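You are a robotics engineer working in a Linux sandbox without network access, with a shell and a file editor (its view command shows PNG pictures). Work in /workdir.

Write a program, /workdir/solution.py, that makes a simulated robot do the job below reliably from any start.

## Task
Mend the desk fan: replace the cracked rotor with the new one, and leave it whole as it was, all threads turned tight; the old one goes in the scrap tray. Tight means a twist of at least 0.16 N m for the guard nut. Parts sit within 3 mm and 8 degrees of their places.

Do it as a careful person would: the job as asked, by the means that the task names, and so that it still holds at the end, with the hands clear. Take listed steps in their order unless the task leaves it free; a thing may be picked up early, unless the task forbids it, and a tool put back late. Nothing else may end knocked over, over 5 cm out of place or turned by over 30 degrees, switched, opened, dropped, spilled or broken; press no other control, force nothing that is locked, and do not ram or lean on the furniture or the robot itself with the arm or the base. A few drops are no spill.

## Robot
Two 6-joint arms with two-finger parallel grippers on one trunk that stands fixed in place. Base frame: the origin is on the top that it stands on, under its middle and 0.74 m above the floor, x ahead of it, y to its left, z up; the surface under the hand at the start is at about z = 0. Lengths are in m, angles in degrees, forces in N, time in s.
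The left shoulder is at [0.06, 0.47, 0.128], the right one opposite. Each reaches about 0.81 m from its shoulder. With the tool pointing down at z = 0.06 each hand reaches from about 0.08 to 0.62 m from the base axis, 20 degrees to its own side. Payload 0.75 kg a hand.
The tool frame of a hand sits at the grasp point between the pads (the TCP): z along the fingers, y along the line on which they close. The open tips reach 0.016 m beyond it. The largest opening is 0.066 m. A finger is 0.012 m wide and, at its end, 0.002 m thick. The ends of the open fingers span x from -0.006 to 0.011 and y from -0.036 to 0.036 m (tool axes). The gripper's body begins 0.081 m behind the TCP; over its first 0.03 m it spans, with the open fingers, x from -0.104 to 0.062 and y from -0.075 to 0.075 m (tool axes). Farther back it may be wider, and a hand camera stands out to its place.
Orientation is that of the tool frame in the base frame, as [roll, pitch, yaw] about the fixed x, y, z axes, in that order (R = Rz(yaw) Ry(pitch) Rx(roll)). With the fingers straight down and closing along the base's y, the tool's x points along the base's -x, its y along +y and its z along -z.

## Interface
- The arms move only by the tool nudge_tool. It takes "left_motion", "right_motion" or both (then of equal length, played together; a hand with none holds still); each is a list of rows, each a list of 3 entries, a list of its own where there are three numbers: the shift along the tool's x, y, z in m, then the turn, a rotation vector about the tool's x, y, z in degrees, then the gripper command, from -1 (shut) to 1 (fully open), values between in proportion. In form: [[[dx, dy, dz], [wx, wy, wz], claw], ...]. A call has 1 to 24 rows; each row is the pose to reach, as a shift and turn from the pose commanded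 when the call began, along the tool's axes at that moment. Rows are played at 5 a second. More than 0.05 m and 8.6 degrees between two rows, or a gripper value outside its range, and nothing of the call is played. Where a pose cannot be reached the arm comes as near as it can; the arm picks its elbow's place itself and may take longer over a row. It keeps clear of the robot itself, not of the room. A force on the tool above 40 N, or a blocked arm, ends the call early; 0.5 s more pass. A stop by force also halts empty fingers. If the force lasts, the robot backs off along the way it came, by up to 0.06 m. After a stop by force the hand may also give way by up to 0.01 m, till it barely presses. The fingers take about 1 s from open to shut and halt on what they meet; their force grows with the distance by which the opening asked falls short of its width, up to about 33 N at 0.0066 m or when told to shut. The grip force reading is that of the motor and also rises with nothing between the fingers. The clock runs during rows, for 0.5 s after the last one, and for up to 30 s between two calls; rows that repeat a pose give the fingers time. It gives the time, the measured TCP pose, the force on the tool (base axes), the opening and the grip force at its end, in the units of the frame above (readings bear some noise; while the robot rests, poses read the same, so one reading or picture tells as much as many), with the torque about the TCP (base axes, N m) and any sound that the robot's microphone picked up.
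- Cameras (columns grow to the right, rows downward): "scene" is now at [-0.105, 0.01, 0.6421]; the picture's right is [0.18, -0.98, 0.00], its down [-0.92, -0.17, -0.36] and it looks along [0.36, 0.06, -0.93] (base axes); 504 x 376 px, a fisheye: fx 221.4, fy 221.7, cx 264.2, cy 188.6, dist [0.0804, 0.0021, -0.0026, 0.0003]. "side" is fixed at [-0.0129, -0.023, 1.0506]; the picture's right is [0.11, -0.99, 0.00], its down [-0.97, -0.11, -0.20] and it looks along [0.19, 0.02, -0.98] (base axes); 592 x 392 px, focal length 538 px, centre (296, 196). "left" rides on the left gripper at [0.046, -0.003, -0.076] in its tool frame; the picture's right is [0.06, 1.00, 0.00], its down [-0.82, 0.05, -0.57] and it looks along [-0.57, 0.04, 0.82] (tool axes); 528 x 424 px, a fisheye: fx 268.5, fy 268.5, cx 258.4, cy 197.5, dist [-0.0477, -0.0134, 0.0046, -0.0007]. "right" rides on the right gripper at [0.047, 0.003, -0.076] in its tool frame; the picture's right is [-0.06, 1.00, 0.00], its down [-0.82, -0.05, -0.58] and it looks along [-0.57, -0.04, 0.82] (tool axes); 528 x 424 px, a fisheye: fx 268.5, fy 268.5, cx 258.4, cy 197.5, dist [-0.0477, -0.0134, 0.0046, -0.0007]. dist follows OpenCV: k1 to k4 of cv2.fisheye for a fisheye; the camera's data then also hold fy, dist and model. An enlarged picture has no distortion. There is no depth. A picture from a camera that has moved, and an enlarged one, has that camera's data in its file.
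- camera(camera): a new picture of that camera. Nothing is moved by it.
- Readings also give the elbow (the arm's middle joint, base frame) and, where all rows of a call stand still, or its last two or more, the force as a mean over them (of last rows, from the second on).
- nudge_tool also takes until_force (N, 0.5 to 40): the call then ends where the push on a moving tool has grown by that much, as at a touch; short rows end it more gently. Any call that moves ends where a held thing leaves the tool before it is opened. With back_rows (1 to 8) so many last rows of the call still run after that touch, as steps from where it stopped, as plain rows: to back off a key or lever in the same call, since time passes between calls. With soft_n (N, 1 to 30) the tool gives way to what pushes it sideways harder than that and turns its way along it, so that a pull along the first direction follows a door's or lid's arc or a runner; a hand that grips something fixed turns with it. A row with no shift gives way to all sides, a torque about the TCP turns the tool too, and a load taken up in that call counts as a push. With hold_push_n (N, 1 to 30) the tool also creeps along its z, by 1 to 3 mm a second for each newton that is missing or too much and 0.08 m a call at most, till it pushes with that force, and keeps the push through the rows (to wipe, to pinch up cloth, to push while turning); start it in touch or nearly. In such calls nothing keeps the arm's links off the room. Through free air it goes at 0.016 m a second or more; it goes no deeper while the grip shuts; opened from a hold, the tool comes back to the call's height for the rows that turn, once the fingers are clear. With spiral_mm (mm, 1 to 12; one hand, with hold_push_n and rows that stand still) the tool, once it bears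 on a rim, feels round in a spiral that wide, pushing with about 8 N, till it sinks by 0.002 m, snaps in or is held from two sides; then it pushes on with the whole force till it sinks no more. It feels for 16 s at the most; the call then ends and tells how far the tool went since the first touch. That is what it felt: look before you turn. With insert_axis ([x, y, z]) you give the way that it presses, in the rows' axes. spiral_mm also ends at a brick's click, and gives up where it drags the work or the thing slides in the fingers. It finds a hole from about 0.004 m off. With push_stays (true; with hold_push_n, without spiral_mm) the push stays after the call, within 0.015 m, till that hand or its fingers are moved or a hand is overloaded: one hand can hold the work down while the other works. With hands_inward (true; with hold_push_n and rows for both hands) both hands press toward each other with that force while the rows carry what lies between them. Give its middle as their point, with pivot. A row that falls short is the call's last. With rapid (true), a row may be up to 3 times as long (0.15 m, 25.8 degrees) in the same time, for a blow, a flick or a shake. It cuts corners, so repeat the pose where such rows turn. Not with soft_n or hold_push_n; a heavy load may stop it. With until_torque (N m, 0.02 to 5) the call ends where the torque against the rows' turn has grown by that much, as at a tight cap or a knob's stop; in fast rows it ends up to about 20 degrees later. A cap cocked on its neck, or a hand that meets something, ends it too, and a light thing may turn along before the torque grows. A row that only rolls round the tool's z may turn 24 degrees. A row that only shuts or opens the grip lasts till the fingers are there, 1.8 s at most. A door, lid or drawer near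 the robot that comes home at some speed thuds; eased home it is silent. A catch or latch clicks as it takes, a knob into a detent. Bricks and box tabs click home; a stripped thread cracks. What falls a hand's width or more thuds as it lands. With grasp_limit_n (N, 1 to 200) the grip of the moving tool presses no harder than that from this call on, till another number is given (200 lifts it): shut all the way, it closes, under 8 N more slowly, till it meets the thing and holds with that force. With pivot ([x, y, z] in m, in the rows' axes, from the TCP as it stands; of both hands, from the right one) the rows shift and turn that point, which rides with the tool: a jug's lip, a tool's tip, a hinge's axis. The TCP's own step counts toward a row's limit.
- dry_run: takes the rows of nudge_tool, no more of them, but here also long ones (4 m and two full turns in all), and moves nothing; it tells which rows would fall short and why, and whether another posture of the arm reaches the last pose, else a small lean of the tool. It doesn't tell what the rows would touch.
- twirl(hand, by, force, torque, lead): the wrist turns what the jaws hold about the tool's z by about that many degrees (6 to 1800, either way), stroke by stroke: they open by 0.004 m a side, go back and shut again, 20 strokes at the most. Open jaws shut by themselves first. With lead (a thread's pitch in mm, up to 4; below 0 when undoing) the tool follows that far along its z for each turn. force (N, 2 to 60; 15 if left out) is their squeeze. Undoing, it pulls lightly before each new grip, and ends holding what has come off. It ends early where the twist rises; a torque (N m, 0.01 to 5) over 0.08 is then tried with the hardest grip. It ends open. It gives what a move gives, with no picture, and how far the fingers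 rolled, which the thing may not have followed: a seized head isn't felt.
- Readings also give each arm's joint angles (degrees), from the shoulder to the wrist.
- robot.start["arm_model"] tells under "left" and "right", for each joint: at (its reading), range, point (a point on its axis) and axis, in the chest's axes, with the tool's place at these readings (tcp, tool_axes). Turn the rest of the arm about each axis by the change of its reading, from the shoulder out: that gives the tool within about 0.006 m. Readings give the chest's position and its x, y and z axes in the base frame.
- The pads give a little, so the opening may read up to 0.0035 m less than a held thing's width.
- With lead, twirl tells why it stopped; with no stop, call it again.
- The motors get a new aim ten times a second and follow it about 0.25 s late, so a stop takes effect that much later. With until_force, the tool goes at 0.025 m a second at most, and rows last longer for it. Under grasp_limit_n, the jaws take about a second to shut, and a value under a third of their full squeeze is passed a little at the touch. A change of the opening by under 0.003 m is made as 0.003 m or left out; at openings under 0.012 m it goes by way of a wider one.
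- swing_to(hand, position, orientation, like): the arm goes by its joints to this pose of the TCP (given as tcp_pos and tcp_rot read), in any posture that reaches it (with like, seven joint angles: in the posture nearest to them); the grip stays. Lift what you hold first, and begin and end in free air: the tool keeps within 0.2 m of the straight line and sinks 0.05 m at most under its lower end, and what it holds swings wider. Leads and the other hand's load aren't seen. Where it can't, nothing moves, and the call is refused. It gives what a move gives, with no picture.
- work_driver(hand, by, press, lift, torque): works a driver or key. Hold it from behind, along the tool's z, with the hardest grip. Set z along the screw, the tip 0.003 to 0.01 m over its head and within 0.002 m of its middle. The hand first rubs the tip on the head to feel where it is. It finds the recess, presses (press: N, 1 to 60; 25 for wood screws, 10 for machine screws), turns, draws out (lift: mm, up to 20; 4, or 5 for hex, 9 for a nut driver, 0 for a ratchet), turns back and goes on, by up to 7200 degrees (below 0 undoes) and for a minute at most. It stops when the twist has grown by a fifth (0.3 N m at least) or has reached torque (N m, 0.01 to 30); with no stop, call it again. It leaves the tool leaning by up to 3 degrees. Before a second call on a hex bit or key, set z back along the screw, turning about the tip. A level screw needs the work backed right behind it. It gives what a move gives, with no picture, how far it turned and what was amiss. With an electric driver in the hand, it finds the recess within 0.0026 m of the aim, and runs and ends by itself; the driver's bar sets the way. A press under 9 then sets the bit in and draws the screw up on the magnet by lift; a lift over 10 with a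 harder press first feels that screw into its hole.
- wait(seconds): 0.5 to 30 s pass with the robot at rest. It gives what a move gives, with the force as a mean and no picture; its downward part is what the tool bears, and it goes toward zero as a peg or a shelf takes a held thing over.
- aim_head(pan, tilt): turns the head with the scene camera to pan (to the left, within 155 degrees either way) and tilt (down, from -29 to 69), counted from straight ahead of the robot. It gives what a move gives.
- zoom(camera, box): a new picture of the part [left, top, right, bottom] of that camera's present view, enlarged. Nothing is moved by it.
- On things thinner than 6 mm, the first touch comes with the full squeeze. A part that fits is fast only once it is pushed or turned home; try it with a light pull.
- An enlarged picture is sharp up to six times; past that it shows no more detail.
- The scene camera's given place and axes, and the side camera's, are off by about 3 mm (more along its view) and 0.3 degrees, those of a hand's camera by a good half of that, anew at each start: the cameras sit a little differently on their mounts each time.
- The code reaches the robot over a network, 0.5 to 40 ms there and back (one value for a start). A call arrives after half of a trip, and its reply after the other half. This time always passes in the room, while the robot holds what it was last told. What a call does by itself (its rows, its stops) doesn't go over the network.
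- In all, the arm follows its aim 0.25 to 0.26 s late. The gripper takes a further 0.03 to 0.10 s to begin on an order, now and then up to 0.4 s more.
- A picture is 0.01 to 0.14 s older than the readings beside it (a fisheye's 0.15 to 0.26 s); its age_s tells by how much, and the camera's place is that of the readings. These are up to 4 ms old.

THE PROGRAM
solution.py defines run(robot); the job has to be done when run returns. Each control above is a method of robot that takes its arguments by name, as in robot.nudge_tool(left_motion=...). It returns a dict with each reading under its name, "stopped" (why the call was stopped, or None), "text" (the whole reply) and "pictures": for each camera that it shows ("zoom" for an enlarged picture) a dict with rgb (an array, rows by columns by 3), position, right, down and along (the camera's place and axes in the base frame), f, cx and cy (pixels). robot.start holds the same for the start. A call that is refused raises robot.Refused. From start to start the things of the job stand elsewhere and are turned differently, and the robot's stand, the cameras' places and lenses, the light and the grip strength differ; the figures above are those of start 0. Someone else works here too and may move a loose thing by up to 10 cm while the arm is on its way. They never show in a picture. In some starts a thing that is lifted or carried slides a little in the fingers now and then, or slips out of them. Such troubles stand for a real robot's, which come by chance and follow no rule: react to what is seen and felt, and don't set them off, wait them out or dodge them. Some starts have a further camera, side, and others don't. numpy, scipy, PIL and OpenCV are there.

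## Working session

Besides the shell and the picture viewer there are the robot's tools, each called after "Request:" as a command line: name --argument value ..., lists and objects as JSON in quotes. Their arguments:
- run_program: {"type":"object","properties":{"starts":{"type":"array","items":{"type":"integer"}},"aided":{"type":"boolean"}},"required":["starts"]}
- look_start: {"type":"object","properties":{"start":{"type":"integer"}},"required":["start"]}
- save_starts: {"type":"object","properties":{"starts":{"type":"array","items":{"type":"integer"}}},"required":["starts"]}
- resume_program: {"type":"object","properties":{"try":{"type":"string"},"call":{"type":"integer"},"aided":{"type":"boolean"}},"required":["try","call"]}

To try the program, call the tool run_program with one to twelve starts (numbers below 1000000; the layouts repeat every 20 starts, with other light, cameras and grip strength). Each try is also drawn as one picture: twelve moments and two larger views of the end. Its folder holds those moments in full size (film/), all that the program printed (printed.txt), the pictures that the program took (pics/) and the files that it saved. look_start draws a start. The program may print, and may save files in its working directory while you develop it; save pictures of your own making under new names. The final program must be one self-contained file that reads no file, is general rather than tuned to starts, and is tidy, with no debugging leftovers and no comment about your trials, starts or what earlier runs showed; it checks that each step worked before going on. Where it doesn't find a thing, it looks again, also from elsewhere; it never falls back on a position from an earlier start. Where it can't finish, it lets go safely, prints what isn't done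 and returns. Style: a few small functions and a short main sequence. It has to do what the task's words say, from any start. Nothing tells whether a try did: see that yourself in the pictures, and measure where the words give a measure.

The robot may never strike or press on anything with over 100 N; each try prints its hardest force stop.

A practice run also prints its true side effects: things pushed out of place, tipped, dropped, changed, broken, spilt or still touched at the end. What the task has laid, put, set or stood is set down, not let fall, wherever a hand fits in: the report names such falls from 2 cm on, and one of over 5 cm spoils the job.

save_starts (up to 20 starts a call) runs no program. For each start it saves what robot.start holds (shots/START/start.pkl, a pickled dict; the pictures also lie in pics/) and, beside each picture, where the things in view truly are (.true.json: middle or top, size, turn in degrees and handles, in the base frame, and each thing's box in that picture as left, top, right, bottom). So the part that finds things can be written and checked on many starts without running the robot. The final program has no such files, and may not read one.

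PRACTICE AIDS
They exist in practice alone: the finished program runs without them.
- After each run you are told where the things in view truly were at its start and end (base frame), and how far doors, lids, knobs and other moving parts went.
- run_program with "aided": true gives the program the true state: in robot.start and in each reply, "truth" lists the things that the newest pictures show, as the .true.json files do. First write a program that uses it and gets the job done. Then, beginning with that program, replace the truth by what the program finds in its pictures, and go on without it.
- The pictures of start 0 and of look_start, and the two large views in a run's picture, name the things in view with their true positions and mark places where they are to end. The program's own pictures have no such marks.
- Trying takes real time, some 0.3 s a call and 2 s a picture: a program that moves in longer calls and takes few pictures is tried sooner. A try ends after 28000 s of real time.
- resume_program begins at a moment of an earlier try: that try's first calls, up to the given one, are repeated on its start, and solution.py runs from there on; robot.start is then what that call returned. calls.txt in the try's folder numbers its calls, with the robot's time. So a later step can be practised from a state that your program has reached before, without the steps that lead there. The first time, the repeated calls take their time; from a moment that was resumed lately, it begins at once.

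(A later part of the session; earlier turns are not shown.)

```bash
cd /workdir; wc -l src/*; cat src/1_geometry.py src/2_vision.py
```

```text
   81 src/1_geometry.py
  297 src/2_vision.py
  274 src/3_hand.py
  105 src/4_bench.py
  421 src/5_steps.py
 1178 total
"""Mends a desk fan: nuts and guard off, cracked rotor to the scrap tray, new rotor on, guard and nuts back.

Poses are 4 x 4 matrices in the base frame; lengths are in m, angles in degrees. The fan's frame has its origin in
the top face of the seated guard and its x axis through the two studs. Parts are found by colour with the scene
camera and measured by fitting their outlines. The arms read a little off, so each hand measures a part again with
its own camera, close up, before it touches it.
"""
from collections import namedtuple
from itertools import product

import cv2
import numpy as np
from numpy.linalg import inv, norm
from scipy.spatial.transform import Rotation


class Trouble(Exception):
    """A step did not work out."""


# ---------------------------------------------------------------- Poses

UP = np.array([0.0, 0.0, 1.0])


def turn(vector):
    return Rotation.from_rotvec(vector, degrees=True).as_matrix()


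def turn_of(rotation):
    return Rotation.from_matrix(rotation).as_rotvec(degrees=True)


def pose(position=(0, 0, 0), rotation=np.eye(3)):
    T = np.eye(4)
    T[:3, :3], T[:3, 3] = rotation, position
    return T


def spin(yaw):
    return pose(rotation=turn(UP * yaw))


def above(T, height):
    return pose(UP * height) @ T


def apply(T, points):
    return np.asarray(points) @ T[:3, :3].T + T[:3, 3]


def moved(T, step):
    return pose(T[:3, 3] + step[:3], turn(step[3:]) @ T[:3, :3])


def offset(T, start):
    """The shift and turn, in base axes, that lead from start to T."""
    return np.r_[T[:3, 3] - start[:3, 3], turn_of(T[:3, :3] @ start[:3, :3].T)]


def bearing(vector):
    return np.degrees(np.arctan2(vector[1], vector[0]))


def wrapped(angle, period=360):
    return (angle + period / 2) % period - period / 2


def apart(A, B):
    return norm(A[:2, 3] - B[:2, 3])


def tilt_of(T):
    return np.degrees(np.arccos(np.clip(T[2, 2], -1, 1)))


def hand_down(yaw, lean=0.0):
    """A tool that points down, with its camera opposite to yaw and leaning back to that side."""
    return spin(yaw) @ pose(rotation=turn([0, 180 - lean, 0]))


# ---------------------------------------------------------------- Pictures

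GREY, YELLOW, BLUE, PALE, BRIGHT, RED, DARK = range(7)


def tones(r, g, b):
    """A map for each of these colours, one below the other, that drops by about 1 where that colour ends."""
    grey = 0.6 * np.min([r, g, b], 0) - np.max([r, g, b], 0)
    return np.vstack([grey / 45, (np.minimum(r, g) - b) / 72, (b - g) / 35, (r + g) / 100, (r + g + b) / 150, (r - g) / 40, -g / 70])


def is_mat(r, g, b):
    return (g > 1.2 * r) & (g > 40) & (b < 1.13 * g) & (b > 0.75 * g)


class View:
    """A picture with its camera, white-balanced on the mat; hand is the one that carries the camera."""

    def __init__(self, picture, hand=None, gain=None):
        self.eye = np.array(picture['position'])
        self.axes = np.array([picture['right'], picture['down'], picture['along']])
        self.focal = np.array([picture['f'], picture.get('fy', picture['f'])])
        self.centre = np.array([picture['cx'], picture['cy']])
        self.fisheye = picture['dist'] if picture.get('model') == 'fisheye' else None
        self.hand = hand
        if hand:
            self.tool, self.opening = hand.at, hand.opening
            self.eye = apply(hand.true_from_read, self.eye) + hand.at[:3, :3] @ hand.camera_error
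            self.axes = self.axes @ hand.true_from_read[:3, :3].T
        rgb = picture['rgb'].astype(np.float32)
        if gain is None:
            mat = rgb[is_mat(*rgb.transpose(2, 0, 1))]
            gain = [105, 165, 160] / np.median(mat, 0) if len(mat) > 500 else np.ones(3)
        self.gain = gain
        self.rgb = (rgb * gain).astype(np.float32)
        self.tones = tones(*cv2.split(self.rgb))
        self.size = np.array(rgb.shape[1::-1])

    def bent(self, angle):
        return angle * np.polyval([*self.fisheye[::-1], 1], angle**2)

    def pixels(self, points):
        q = (np.asarray(points) - self.eye) @ self.axes.T
        if self.fisheye is None:
            return self.centre + self.focal * q[..., :2] / np.maximum(q[..., 2:], 1e-6)
        r = norm(q[..., :2], axis=-1, keepdims=True) + 1e-12
        return self.centre + self.focal * q[..., :2] / r * self.bent(np.arctan2(r, q[..., 2:]))

    def sample(self, pixels, colours):
        """The tones of these colours at these pixels."""
        u, v = cv2.split(np.clip(pixels, 0, self.size - 1).astype(np.float32))
        return cv2.remap(self.tones, u, v + np.float32(self.size[1] * colours), cv2.INTER_LINEAR)

    def shows(self, points):
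        """Which points are in the picture and not behind the fingers."""
        uv = self.pixels(points)
        inside = np.all((uv > 4) & (uv < self.size - 5), -1)
        if not self.hand:
            return inside
        if self.fisheye is not None:
            inside &= norm(uv - self.centre, axis=-1) < 0.93 * self.focal[0]
        eye = apply(inv(self.tool), self.eye)
        ray = apply(inv(self.tool), points) - eye
        slope = ray / np.maximum(-ray[..., :1], 1e-6)
        front, back = eye + slope * (eye[0] - 0.006), eye + slope * (eye[0] + 0.009)
        outside = np.maximum(np.abs(front[..., 1]) - self.opening / 2, 0)
        finger = (np.abs(back[..., 1]) > self.opening / 2 - 0.002) & (front[..., 2] < np.maximum(0.025 - 0.8 * outside, -0.005))
        return inside & ~finger & (front[..., 2] > -0.062)


CELL = 0.003
TABLE = np.stack(np.meshgrid(np.arange(-0.21, 0.68, CELL), np.arange(-0.56, 0.56, CELL), [0.0], indexing='ij'), -1)[:, :, 0]


def distances(point):
    return norm(TABLE[..., :2] - point[:2], axis=-1)


def plan_view(view, colour, level):
    """Where that colour is seen on a level plane, as a mask over TABLE."""
    points = TABLE + UP * level
    plan = cv2.remap(view.rgb, view.pixels(points).astype(np.float32), None, cv2.INTER_LINEAR)
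    return (colour(*cv2.split(plan)) & view.shows(points)).astype(np.uint8)


def patches(view, part):
    """The middles of the clearest patches that have the part's colour and about its size."""
    mask, width = plan_view(view, part.colour, part.level).astype(np.float32), part.size / CELL
    score = cv2.GaussianBlur(mask, (0, 0), width / 3) - cv2.GaussianBlur(mask, (0, 0), width / 1.5)
    peaks = (score == cv2.dilate(score, np.ones((int(width) | 1,) * 2))) & (score > 0.07)
    return TABLE[peaks][np.argsort(-score[peaks])[:6], :2]


# ---------------------------------------------------------------- Outlines of the parts
# An outline is a table of edge points: position, tangent, outward direction and the colour inside.

STUD, PITCH, THREAD = 0.09, 0.001, 2180  # the studs: m from the middle, m a turn, and degrees from tight to free


def edge_table(points, tangents, outward, colour):
    return np.hstack([points, *(np.zeros((len(points), 1)) + c for c in (tangents, outward, colour))])


def circle(radius, z, colour, count, side=1):
    a = (np.arange(count) + 0.5) * 2 * np.pi / count
    outward = np.stack([np.cos(a), np.sin(a), 0 * a], 1)
    return edge_table(outward * radius + UP * z, np.cross(UP, outward), side * outward, colour)


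def line(a, b, outward, colour, count):
    a, along = np.array(a), np.subtract(b, a)
    return edge_table(a + np.outer((np.arange(count) + 0.5) / count, along), along / norm(along), outward, colour)


def facing(edges, eye):
    return np.sum(edges[:, 6:9] * (eye - edges[:, :3]), 1) > 0


def slab(edges, thickness, eye, bevel=0.0):
    """The silhouette of a plate with these top edges: of a side that faces the eye, the lower edge shows."""
    edges = edges.copy()
    edges[:, 2] -= np.where(facing(edges, eye), thickness - bevel, bevel)
    side = np.cross(edges[:, 3:6], eye - edges[:, :3])
    side *= np.sign(np.sum(side * edges[:, 6:9], 1, keepdims=True)) / norm(side, axis=1, keepdims=True)
    edges[:, :3] += bevel * (side - edges[:, 6:9])
    return edges


def lugs(z, colour):
    ends = [line((0.1022 * s, -0.01, z), (0.1022 * s, 0.01, z), (s, 0, 0), colour, 7) for s in (-1, 1)]
    sides = [line((0.081 * s, 0.0119 * t, z), (0.1 * s, 0.0119 * t, z), (0, t, 0), colour, 7) for s in (-1, 1) for t in (-1, 1)]
    return np.vstack(ends + sides)


def nut_edges(eye):
    return slab(circle(0.01315, 0.015, YELLOW, 48), 0.01, eye)


def guard_edges(eye):
    rim = circle(0.075, 0, GREY, 120)
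    return slab(np.vstack([rim[np.abs(rim[:, 1]) > 0.016], circle(0.0704, 0, GREY, 100, -1), lugs(0, GREY)]), 0.004, eye)


def housing_edges(eye):
    rim, inner = circle(0.0753, -0.004, BLUE, 120), circle(0.0716, -0.004, BRIGHT, 100, -1)
    rim[facing(rim, eye), 9:] = BRIGHT
    return np.vstack([rim[np.abs(rim[:, 1]) > 0.016], inner[facing(inner, eye)], slab(lugs(-0.004, BLUE), 0.008, eye, 0.0015)])


def blade_edges():
    """The three blades' borders, from knots of radius (mm), angle and height (mm)."""
    knots = np.array([(20, -27.6, 0.6), (34, -28.7, 0.6), (48, -27, 0.7), (61.5, -21.4, 0.9), (64.4, 12, 6),
                      (64.3, 43, 10.1), (57.3, 73.3, 13.8), (45, 62.5, 13.3), (33, 54.4, 13.3), (20, 48.2, 13)])
    borders = []
    for first, t in ((0, np.linspace(0.2, 0.85, 9)), (3, np.linspace(0.15, 0.97, 22)), (6, np.linspace(0.05, 0.75, 9))):
        curve = np.polyfit(np.linspace(0, 1, 4), knots[first:first + 4], 3)[::-1]
        r, a, z = np.polynomial.polynomial.polyval([t, t + 0.001], curve)
        for b in np.radians([a, a + 120, a + 240]):
            p, q = np.stack([r * np.cos(b), r * np.sin(b), z], -1) / 1000
            along = (q - p) / norm(q - p, axis=1, keepdims=True)
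            borders.append(edge_table(p, along, np.cross(along, UP), PALE))
    return np.vstack(borders)


def tray_edges(eye):
    sides = [(turn(UP * a)[:, 0], turn(UP * a)[:, 1]) for a in (0, 90, 180, 270)]
    rim = [line(0.088 * n - 0.07 * t + 0.03 * UP, 0.088 * n + 0.07 * t + 0.03 * UP, n, RED, 20) for n, t in sides]
    return slab(np.vstack(rim), 0.03, eye)


def hidden(edges, eye, disc, radius):
    """Which edge points lie behind a disc with that pose."""
    a, b = apply(inv(disc), eye), apply(inv(disc), edges[:, :3])
    return (norm(a + (b - a) * a[2] / (a[2] - b[:, 2:]), axis=1) < radius) & (b[:, 2] < 0)


def rotor_edges(eye):
    return BLADES[~hidden(BLADES, eye, pose(UP * 0.028), 0.019)]


BLADES = blade_edges()
FINGERS = np.vstack([line(np.multiply(a, (1, s, 1)), np.multiply(b, (1, s, 1)), np.multiply(outward, (1, s, 1)), DARK, count)
                     for s in (-1, 1) for a, b, outward, count in (
                         ((-0.0013, 0.033, 0.0135), (-0.0111, 0.033, -0.043), (0, -1, 0), 14),
                         ((0.0, 0.033, 0.0163), (0.007, 0.033, 0.0163), (0, -1, 0), 5),
                         ((0.0096, 0.0352, 0.014), (0.017, 0.043, -0.016), (1, 0, 0), 12))])

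# A part shows in a plan view as a patch of some colour, level and size, whose middle is within slack of its own.
# period is that of its symmetry (0 if round), rest the height of its origin when it stands on the mat, grip the
# height of the TCP over that origin, and width what the fingers read on it.
Part = namedtuple('Part', 'name edges colour level size slack period rest grip width', defaults=(0.0, 0.0, 0.0))
NUT = Part('nut', nut_edges, lambda r, g, b: (r > b + 55) & (g > b + 40) & (b < 0.6 * r),
           0.012, 0.026, 0.012, 0, 0.0, 0.0225, 0.0246)
GUARD = Part('guard', guard_edges, lambda r, g, b: (g < 140) & (g < r + 42) & (r < g + 15) & (b < g + 15),
             0.006, 0.15, 0.02, 180, 0.004, 0.020, 0.0344)
NEW_ROTOR = Part('new rotor', rotor_edges, lambda r, g, b: (r > 165) & (np.abs(r - b) < 35),
                 0.01, 0.125, 0.02, 120, 0.0, 0.0335, 0.0324)
OLD_ROTOR = NEW_ROTOR._replace(name='cracked rotor', colour=lambda r, g, b: (r > b + 30) & (g > b + 15) & (b > 0.5 * r))
HOUSING = Part('fan', housing_edges, lambda r, g, b: (b > g + 15) | (g < r + 42) & (r < g + 35) & (b < 160),
               0.08, 0.17, 0.035, 180, 0.099)
COVERED_FAN = HOUSING._replace(edges=guard_edges)
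TRAY = Part('scrap tray', tray_edges, lambda r, g, b: r > g + 50, 0.02, 0.2, 0.025, 90)


def behind(part, disc, radius):
    """The part without the edges that a disc hides; disc is its pose in the part's frame."""
    def edges(eye):
        table = part.edges(eye)
        return table[~hidden(table, eye, disc, radius)]
    return part._replace(edges=edges)


def about(part, x, z=0.0):
    """The part with its origin moved to the stud at x, and up by z."""
    origin = np.r_[x, 0, z, np.zeros(7)]
    return part._replace(edges=lambda eye: part.edges(eye + origin[:3]) - origin)


def with_nut(part, x, height):
    """The part with a nut on the stud at x, at that height over its seat."""
    rest, nut = behind(part, pose((x, 0, height + 0.01)), 0.017), about(NUT, -x, -height)
    return part._replace(edges=lambda eye: np.vstack([rest.edges(eye), nut.edges(eye)]))


# ---------------------------------------------------------------- Fitting outlines to a picture

FAIR, GOOD = 0.42, 0.55  # the share of an outline that has to fit: where the part is expected, and where it is sought


def seen_edges(view, T, outline):
    """The visible edge points, with their pixels and their outward normals in the picture."""
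    edges = outline(apply(inv(T), view.eye))
    edges = edges[view.shows(apply(T, edges[:, :3]))]
    uv, along, out = (view.pixels(apply(T, edges[:, :3] + 1e-4 * d)) for d in (0, edges[:, 3:6], edges[:, 6:9]))
    normals = (along - uv)[:, ::-1] * [1, -1] / (norm(along - uv, axis=1, keepdims=True) + 1e-12)
    return edges, uv, normals * np.sign(np.sum(normals * (out - uv), 1, keepdims=True))


def nearest_steps(view, uv, normals, colours, reach):
    """How far along each normal the expected colour step lies (px), and how strong it is."""
    steps = np.arange(-reach - 1.5, reach + 1.6, 0.5)
    across, along = uv[:, None] + normals[:, None] * steps[:, None], (normals[:, ::-1] * [1, -1])[:, None]
    profile = sum(view.sample(across + s * along, colours) for s in (-1, 0, 1)) / 3
    drop, steps = profile[:, :-4] - profile[:, 4:], steps[2:-2]
    peak = (drop[:, 1:-1] >= drop[:, :-2]) & (drop[:, 1:-1] > drop[:, 2:])
    best = 1 + np.argmax(np.minimum(drop[:, 1:-1], 1.5) * peak * (1 - 0.4 * (steps[1:-1] / reach)**2), 1)
    rows = np.arange(len(uv))
    a, b, c = (drop[rows, best + i] for i in (-1, 0, 1))
    return steps[best] + 0.25 * (a - c) / np.minimum(a - 2 * b + c, -1e-6), b * peak[rows, best - 1]


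def refine(view, T, outline, spread, prior, reaches=(8, 6, 4, 3, 2, 2)):
    """The pose near T whose outline fits best, held to prior within spread, and which of its edge points fit."""
    trust = 1 / np.asarray(spread)**2
    for reach in reaches:
        edges, uv, normals = seen_edges(view, T, outline)
        if len(edges) < 12:
            return T, np.zeros(1)
        shift, strength = nearest_steps(view, uv, normals, edges[:, 9:], reach)
        J = np.stack([np.sum((view.pixels(apply(moved(T, step), edges[:, :3])) - uv) * normals, 1) / step.sum()
                      for step in np.diag([1e-4] * 3 + [0.05] * 3)], 1)
        x = np.zeros(6)
        for scale in np.geomspace(reach, max(0.5, reach / 4), 6):
            weight = np.clip(2 * strength - 0.3, 0, 1) / (1 + ((shift - J @ x) / scale)**2)**2
            x = np.linalg.solve(J.T * weight @ J + np.diag(trust), J.T * weight @ shift - trust * offset(T, prior))
        T = moved(T, x)
    DEBUG.update(uv=uv, n=normals, shift=shift, miss=shift - J @ x, strength=strength, edges=edges, sd=np.sqrt(np.diag(inv(J.T * weight @ J + np.diag(trust)))))  #DEV
    return T, (np.abs(shift - J @ x) < 1) & (strength > 0.25)


def best_shift(view, T, outline, span):
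    """The level shift of T, up to span, that lays its outline best on the picture: (score, pose)."""
    edges, _, normals = seen_edges(view, T, outline)
    if len(edges) < 12:
        return -1.0, T
    every = 1 + len(edges) // 120
    edges, normals = edges[::every], normals[::every]
    steps = np.linspace(-span, span, 1 + 2 * int(np.ceil(span * view.focal[0] / (3 * norm(T[:3, 3] - view.eye)))))
    shifts = np.stack(np.meshgrid(steps, steps, [0.0]), -1).reshape(-1, 3)
    uv = view.pixels(apply(T, edges[:, :3]) + shifts[:, None])
    contrast = view.sample(uv - 2 * normals, edges[:, 9]) - view.sample(uv + 2 * normals, edges[:, 9])
    scores = np.clip(contrast, -0.5, 1).sum(1) * every
    return scores.max(), pose(shifts[scores.argmax()]) @ T


def fit(view, part, guess, span, yaw_span=0, rise=0.006, tilt=3.0):
    """The part's pose within about span, yaw_span, rise and tilt of guess, and the quality of the fit (0 to 1)."""
    yaws = np.linspace(-yaw_span, yaw_span, 1 + 2 * min(yaw_span // 3, 15)) if part.period else [0]
    spread, fits = [span, span, rise] + ([tilt, tilt, 4] if part.period else [0.1] * 3), []
    for z in np.linspace(-rise, rise, 3 if rise < 0.008 else 7):
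        starts = sorted((best_shift(view, above(guess, z) @ spin(yaw), part.edges, span) for yaw in yaws), key=lambda s: -s[0])
        fits += [refine(view, T, part.edges, spread, pose(guess[:3, 3], T[:3, :3])) for _, T in starts[:2]]
    log_fit(view, part, guess, fits, spread)  #DEV
    T, fitting = max(fits, key=lambda found: found[1].sum() - ((found[0] - guess)[2, 3] / rise)**2)
    return T, fitting.mean()
```

```bash
cd /workdir; cat src/3_hand.py src/4_bench.py
```

```text
# ---------------------------------------------------------------- Arms

STIFFNESS = np.array([150, 150, 250, 50, 80, 13])  # of the joints, in N m a radian
OPEN, WRIST, ARM = 0.066, 0.2, 0.606  # the widest opening, TCP to wrist, and wrist to shoulder at full stretch
LOW, HIGH = 0.19, 0.33  # the heights at which a hand travels: over the fan, and over what stands behind it
NEAREST = 0.3  # the least distance from the shoulder at which it does so
WOUND, ROLL_AXIS = 166, np.array([0.0014, 0, 0])  # how far the wrist rolls either way, and about which point of the tool
SAG, MOST_BIAS = np.array([0, 0, 0.004, 0, 0, 0]), np.array([0.007, 0.007, 0.007, 2, 2, 2])


def camera_pose(picture):
    axes = np.array([picture['right'], picture['down'], picture['along']]).T
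    return pose(picture['position'], Rotation.from_matrix(axes).as_matrix())


def between(A, B, step=0.035):
    x = offset(B, A)
    count = int(max(1, np.ceil(norm(x[:3]) / step), np.ceil(norm(x[3:]) / 8)))
    return [moved(A, x * i / count) for i in range(1, count + 1)]


def play(paths, **options):
    """Moves the hands along their paths, in step; False where the torque that was asked for stopped them."""
    hand = next(iter(paths))
    for i in range(0, len(paths[hand]), 24):
        rows = {h.side + '_motion': [h.row(T) for T in path[i:i + 24]] for h, path in paths.items()}
        reply = hand.robot.nudge_tool(**rows, **options)
        stopped = reply['stopped'] or 'out of reach' * ('out of reach' in reply['text'])
        for h in (hand, hand.other):
            h.read(reply)
            if 'force' in stopped or stopped and h in paths:
                h.aim = h.at
            elif h in paths:
                h.aim = paths[h][i:i + 24][-1]
        if 'torque' in stopped:
            return False
        if stopped:
            raise Trouble(stopped)
    return True


class Hand:
    """An arm with its gripper and camera. at is the tool's pose and aim the one commanded, both without the tilt
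    by which the readings are off. load is the part that it carries, held that part's pose in the tool frame, and
    put where it last stood each part. Nothing tall stands nearer than free_ahead."""

    def __init__(self, robot, side):
        self.robot, self.side, self.other = robot, side, None
        self.model = robot.start['arm_model'][side]
        self.shoulder = np.add(self.model['point'][1], robot.start['chest position'])
        self.inward = -np.sign(self.shoulder[1])
        self.tilt, self.bias, self.claw, self.heard = np.zeros(3), SAG, 1.0, set()
        self.load, self.held, self.put, self.free_ahead = None, np.eye(4), {}, 0.0
        self.read(robot.start)
        self.aim = self.at
        picture = robot.start['pictures'][side]
        self.mount = inv(camera_pose(picture)) @ self.at
        fingers, fitting = refine(View(picture), self.at, lambda eye: FINGERS, [0.003] * 3 + [0.05] * 3, self.at, (14, 10, 6, 4, 3, 2))
        self.camera_error = -(inv(self.at) @ fingers)[:3, 3] * (fitting.mean() > 0.6)
        log(side, 'camera error', f1(self.camera_error * 1000), 'q %.2f' % fitting.mean())  #DEV

    def read(self, reply):
        position, angles, torque, self.joints, self.opening = (
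            reply[f'{self.side}_{key}'] for key in ('tcp_pos', 'tcp_rot', 'wrist_torque', 'joint angles', 'opening'))
        T = pose(position, Rotation.from_euler('xyz', angles, degrees=True).as_matrix())
        self.at, self.twist = self.as_read(T, -1), -T[:3, 2] @ torque
        self.wound = self.inward * self.joints[6]
        self.heard |= {sound for sound in ('pop', 'snap') if sound in reply['text']}
        self.force = np.array(reply[self.side + '_force'])  #DEV

    def row(self, T):
        step = inv(self.as_read(self.aim)) @ self.as_read(T)
        return [step[:3, 3].tolist(), turn_of(step[:3, :3]).tolist(), self.claw]

    def sync(self):
        """Parks, and commands that pose outright, since all rows count from the commanded one."""
        self.park()
        T = self.as_read(self.aim)
        angles = Rotation.from_matrix(T[:3, :3]).as_euler('xyz', degrees=True)
        self.read(self.robot.swing_to(hand=self.side, position=T[:3, 3].tolist(), orientation=angles.tolist(), like=self.joints))

    # Poses

    def heading(self, T):
        return bearing(T[:3, 3] - self.shoulder)

    def reach(self, T):
        return norm(T[:2, 3] - self.shoulder[:2])

    def as_read(self, T, sign=1):
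        """A pose of the tool as the arm reads it; sign -1 leads back."""
        return moved(T, np.r_[0, 0, 0, sign * turn(UP * self.heading(T)) @ self.tilt])

    def set_tilt(self, tilt):
        aim, at, self.tilt = self.as_read(self.aim), self.as_read(self.at), tilt
        self.aim, self.at = self.as_read(aim, -1), self.as_read(at, -1)
        log('  tilt', self.side, f1(self.tilt))  #DEV

    def level_by(self, T):
        """Learns the tilt of the readings from the measured pose of a level part; gives that pose without it."""
        seen = inv(self.at) @ T
        self.set_tilt(self.tilt + turn(-UP * self.heading(self.at)) @ np.degrees(np.cross(UP, T[:3, 2])))
        return self.at @ seen

    def facing(self, T, rolls=(0, 45, -45, 90, -90, 150, -150)):
        """The pose T of the load, turned about its own axis so that the wrist comes to stand at the first of these
        rolls that suits the arm."""
        poses = [T @ spin(self.heading(T) - roll - bearing(-(T @ inv(self.held))[:, 0])) for roll in rolls]
        return next((P for P in poses if self.at_ease(above(P @ inv(self.held), 0.025))), poses[0])

    def raised(self, T, degrees):
        """T swung up about the shoulder."""
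        axis = np.cross(T[:3, 3] - self.shoulder, UP)
        return pose(self.shoulder, turn(axis * degrees / norm(axis))) @ pose(-self.shoulder) @ T

    def at_ease(self, T):
        """Whether at T the arm is not stretched out, not folded back toward the wall, and not bent too far at the wrist."""
        T = self.as_read(T)
        wrist = (apply(T, -WRIST * UP) - self.shoulder) / ARM
        rise, fold = np.degrees([np.arcsin(wrist[2] / norm(wrist)), np.arccos(min(norm(wrist), 1))])
        forearm = turn(UP * bearing(wrist)) @ turn([0, fold - rise, 0])[:, 0]
        return fold > 15 and rise + fold < 92 and forearm @ T[:3, 2] > np.cos(np.radians(119))

    def leaning(self, T, lean):
        return moved(T, np.r_[0, 0, 0, turn(UP * self.heading(T)) @ [0, -lean, 0]])

    def lean_for(self, T):
        """How far the arm asks the tool at T to lean toward the shoulder."""
        return next((lean for lean in sorted(range(-60, 60), key=abs) if self.at_ease(self.leaning(T, lean))), 0)

    def within_reach(self, T):
        return self.leaning(T, self.lean_for(T))

    def pushing(self, T, force):
        """The command beyond T at which the soft joints push down with that force."""
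        F, axes, points = np.eye(4), [], []
        for i in (0, 1, 3, 4, 5, 6):
            axes.append(F[:3, :3] @ self.model['axis'][i])
            points.append(apply(F, self.model['point'][i]))
            F = pose(points[-1], turn(axes[-1] * (self.joints[i] - self.model['at'][i]))) @ pose(-points[-1]) @ F
        levers = np.cross(axes, apply(F, self.model['tcp']) - np.array(points))
        give = -force * levers[:, 2] / STIFFNESS
        return moved(T, np.r_[give @ levers, np.degrees(give @ axes)])

    # Moves

    def follow(self, poses, step=0.035):
        """Goes straight from pose to pose, and comes to rest."""
        play({self: [T for A, B in zip([self.aim] + poses, poses) for T in between(A, B, step)] + poses[-1:]})

    def travel(self, T):
        """Takes the load, or the empty tool, to T: up, round the shoulder and down."""
        T = self.within_reach(T @ inv(self.held))
        a, b = (np.r_[self.heading(P), max(self.reach(P), NEAREST), turn_of(hand_down(self.heading(P))[:3, :3].T @ P[:3, :3])]
                for P in (self.aim, T))
        count = int(np.ceil(max(abs(b[0] - a[0]) / 3.5 + norm(b[2:] - a[2:]) / 8, abs(b[1] - a[1]) / 0.03, 1)))
        way = [self.aloft(heading, reach, 0) @ pose(rotation=turn(twist)) for heading, reach, *twist in np.linspace(a, b, count + 1)]
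        ahead = max(P[0, 3] for P in way) + 0.05 + (self.load.size / 2 if self.load else 0)
        height = max(self.aim[2, 3], T[2, 3], LOW if ahead < self.free_ahead else HIGH)
        self.follow([self.within_reach(above(P, height)) for P in way] + [T])

    def aloft(self, heading, reach, height, lean=0):
        return pose((*self.shoulder[:2], height)) @ spin(heading) @ pose((reach, 0, 0)) @ hand_down(0, lean)

    def lookout(self, heading, reach, lean=0):
        """Goes to a high pose; heading counts toward the other arm."""
        T = self.within_reach(self.aloft(self.inward * heading, reach, HIGH, lean))
        if norm(T - self.aim) > 0.001:
            self.travel(T @ self.held)

    def park(self):
        self.lookout(12, NEAREST)

    def settle(self, T, within=0.001):
        """Brings the load, or the empty tool, to T. It comes from above, so that the shoulder's play is always
        taken up the same way, and learns how far off the arm comes to rest."""
        T = self.within_reach(T @ inv(self.held))
        for _ in range(6):
            miss = offset(T, self.at)
            if norm(miss[:2]) < within and abs(miss[2]) < max(within, 0.002) and norm(miss[3:]) < 1.5:
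                break
            arc = [self.raised(moved(T, self.bias), a) for a in (3.5, 2, 1, 0.5, 0.2, 0, 0)]
            play({self: between(self.aim, arc[0]) + arc})
            self.bias = SAG + np.clip(self.bias - SAG + 0.7 * offset(T, self.at), -MOST_BIAS, MOST_BIAS)
        log('  settle', _, f1(offset(T, self.at) * K6), 'bias', f1(self.bias * K6))  #DEV
        if norm(offset(T, self.at)[:3]) > within + 0.004:
            self.bias = SAG
            raise Trouble(f'the {self.side} hand is blocked')

    def touch_down(self, stalls=2):
        """Sinks by small steps until the tool stalls that often in a row; at first from the shoulder alone, which
        keeps it on its line."""
        heights = [self.at[2, 3]]
        for step in range(16):
            self.follow([self.raised(self.aim, np.degrees(-0.004 / self.reach(self.at))) if step < 3 else above(self.aim, -0.004)])
            heights.append(self.at[2, 3])
            log('    sink', f1([1000 * (heights[-2] - heights[-1])]), f1(self.at[:3, 3] * 1000), self.force)  #DEV
            if len(heights) > stalls and heights[-1 - stalls] - heights[-1] < 0.0012 * stalls:
                return
        raise Trouble(f'the {self.load.name} finds nothing to stand on')

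    def lift(self, height):
        """Swings up from the shoulder until the tool has risen that far."""
        goal = self.at[2, 3] + height
        for _ in range(12):
            missing = goal - self.at[2, 3]
            if missing > 0:
                self.follow([self.raised(self.aim, np.degrees((missing + 0.003) / self.reach(self.at)))], 0.008)

    def relax(self):
        """Takes back whatever the tool presses with."""
        self.follow([moved(self.at, self.bias)], 0.01)

    def roll(self, degrees, rate=22, pitch=0.0, **options):
        count = int(np.ceil(abs(degrees) / rate)) or 1
        return play({self: [self.aim @ pose(UP * pitch * a / 360, turn(UP * a)) for a in np.linspace(0, degrees, count + 1)[1:]]}, **options)

    def spread(self, opening):
        self.claw = float(np.clip(2 * opening / OPEN - 1, -1, 1))
        play({self: [self.aim] * 2})

    def shut(self, width):
        self.spread(0)
        if abs(self.opening - width) > 0.003:
            raise Trouble(f'the {self.side} fingers hold {self.opening:.4f} m, not {width} m')

    def carry(self, part, T):
        self.load, self.held = part, inv(self.at) @ T

    def unload(self):
        self.load, self.held = None, np.eye(4)

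    def release(self):
        """Opens the fingers and draws them back."""
        self.relax()
        self.unload()
        if self.claw == -1:
            self.spread(self.opening + 0.014)
        self.lift(0.004)
        self.follow([self.aim @ pose(-UP * 0.035)], 0.01)

    # Sight

    def look(self):
        picture = self.robot.camera(camera=self.side)['pictures'][self.side]
        read = camera_pose(picture) @ self.mount
        self.at = self.as_read(read, -1)
        self.true_from_read = self.at @ inv(read)
        return View(picture, self)

    def check_load(self):
        """Measures anew how the load sits in the fingers, where it may slide and tip; gives the picture."""
        view = self.look()
        if not self.load:
            return view
        T, quality = None, 0.0
        for tip in (0, 12, -12, 24, -24):
            if quality < 0.65:
                guess = self.at @ pose(UP * 0.01, turn([0, tip, 0])) @ pose(-UP * 0.01) @ self.held
                T, quality = max((T, quality), fit(view, self.load, guess, 0.008, 6, 0.005, 6), key=lambda found: found[1])
        if quality < FAIR:
            raise Trouble(f'the {self.load.name} has slipped')
        self.held = inv(self.at) @ T
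        return view

    def measure(self, part, guess, span=0.006, yaw_span=0, rise=0.004, tilt=1.0, least=FAIR):
        """The pose of a part that lies near guess, as this arm finds it."""
        view = self.check_load()
        if self.load and self.load is not GUARD:
            part = behind(part, inv(guess) @ self.at @ self.held @ pose(UP * 0.009), self.load.size / 2 + 0.004)
        T, quality = fit(view, part, guess, span, yaw_span, rise, tilt)
        if quality < least:
            raise Trouble(f'the {part.name} is not where it was')
        return T
# ---------------------------------------------------------------- The bench as a whole

NUT_ROOM, GUARD_ROOM = 0.06, 0.11


class Bench:
    """The two hands, where the things were last seen, and how far the work has got."""

    def __init__(self, robot):
        self.robot = robot
        self.hands = self.left, self.right = Hand(robot, 'left'), Hand(robot, 'right')
        self.left.other, self.right.other = self.right, self.left
        self.fan = self.home = None
        self.on_fan = {'guard', 'cracked rotor', -STUD, STUD}
        self.undone = {-STUD: 0, STUD: 0}

    def height(self, x):
        """How far the nut on the stud at x stands over its seat."""
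        return PITCH * np.clip(self.undone[x], 0, THREAD) / 360

    def outline(self):
        """The fan as it looks now."""
        part = COVERED_FAN if 'guard' in self.on_fan else HOUSING
        for x in self.on_fan & {-STUD, STUD}:
            part = with_nut(part, x, self.height(x))
        return part

    def hand_at(self, x):
        return self.right if x > 0 else self.left

    def nearer_hand(self, T):
        return min(self.hands, key=lambda hand: hand.reach(T))

    def park(self):
        for hand in self.hands:
            hand.park()

    def sync(self):
        for hand in self.hands:
            hand.sync()

    def scene(self, pan=0, tilt=62):
        self.robot.aim_head(pan=pan, tilt=tilt)
        return View(self.robot.camera(camera='scene')['pictures']['scene'])

    def views(self):
        """Ever more pictures of the bench: from the head, then from the free hands."""
        self.park()
        for pan in (0, -35, 35):
            yield self.scene(pan)
        for hand in self.hands:
            if not hand.load:
                for heading, reach in ((30, 0.33), (60, 0.4), (85, 0.34)):
                    hand.lookout(heading, reach, 10)
                    yield hand.look()
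                hand.park()

    def enlarged(self, view, T, radius):
        half = int(np.clip(view.focal[0] * radius / norm(T[:3, 3] - view.eye), 44, 150))
        u, v = np.clip(view.pixels(T[:3, 3]), half, view.size - half).astype(int).tolist()
        reply = self.robot.zoom(camera=view.hand.side if view.hand else 'scene', box=[u - half, v - half, u + half, v + half])
        return View(reply['pictures']['zoom'], view.hand, view.gain)

    def find(self, part, near=None):
        """The pose of a part on the bench; of several, the one nearest to near."""
        for view in self.views():
            guesses = [pose((*xy, part.rest)) @ spin(-90) for xy in patches(view, part)]
            if near is not None:
                guesses = sorted([near] + guesses, key=lambda T: apart(T, near))
            for guess in guesses:
                if view.shows(apply(guess, circle(part.size / 2, 0, DARK, 20)[:, :3])).mean() < 0.9:
                    continue
                span = part.slack
                T, quality = fit(self.enlarged(view, guess, 0.11 + span), part, guess, span, part.period // 2, 0.004, 1)
                if quality > GOOD:
                    if view.hand:
                        view.hand.park()
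                    return pose((*T[:2, 3], part.rest)) @ spin(bearing(T[:, 0]))
        raise Trouble(f'the {part.name} is not to be seen')

    def find_fan(self):
        self.sync()
        fan = self.find(self.outline(), self.fan)
        along = [0, -1, 0, 0] if self.fan is None else self.fan[:, 0]
        self.fan = fan if fan[:, 0] @ along > 0 else fan @ spin(180)
        self.home = self.fan if self.home is None else self.home

    def free_spot(self, hand, radius):
        """A pose on the mat with that much room round it, handy for the hand and well clear of tall things. A spot
        for a nut leaves room for the guard."""
        mat = cv2.morphologyEx(plan_view(self.scene(), is_mat, 0), cv2.MORPH_CLOSE, np.ones((3, 3)))
        to_things, to_back = (cv2.distanceTransform(np.ascontiguousarray(m), cv2.DIST_L2, 5) * CELL
                              for m in (mat, np.maximum.accumulate(mat[::-1])[::-1]))
        self.left.free_ahead = self.right.free_ahead = TABLE[(to_back == 0) & (np.abs(TABLE[..., 1]) < 0.33), 0].min(initial=0.6)
        log('  free ahead %.3f' % hand.free_ahead)  #DEV
        to_fan, to_pole = distances(self.fan[:, 3]), distances(np.zeros(2))
        for hand, radius in ((self.nearer_hand(self.fan), GUARD_ROOM), (hand, radius))[radius == GUARD_ROOM:]:
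            reach = distances(hand.shoulder)
            margin = np.min([to_things - radius, to_back - 0.15, to_fan - 0.215, to_pole - 0.18, TABLE[..., 0], reach - 0.28, 0.5 - reach], 0)
            best = np.unravel_index(np.argmax(np.minimum(margin, 0.01) - 0.02 * (to_pole + to_fan)), margin.shape)
            to_things = np.minimum(to_things, distances(TABLE[best]) - radius + 0.02)
            log('  spot', f1(TABLE[best] * 1000), 'margin %.3f' % margin[best])  #DEV
        if margin[best] < -0.025:
            raise Trouble('there is no room on the mat')
        return pose(TABLE[best])
```

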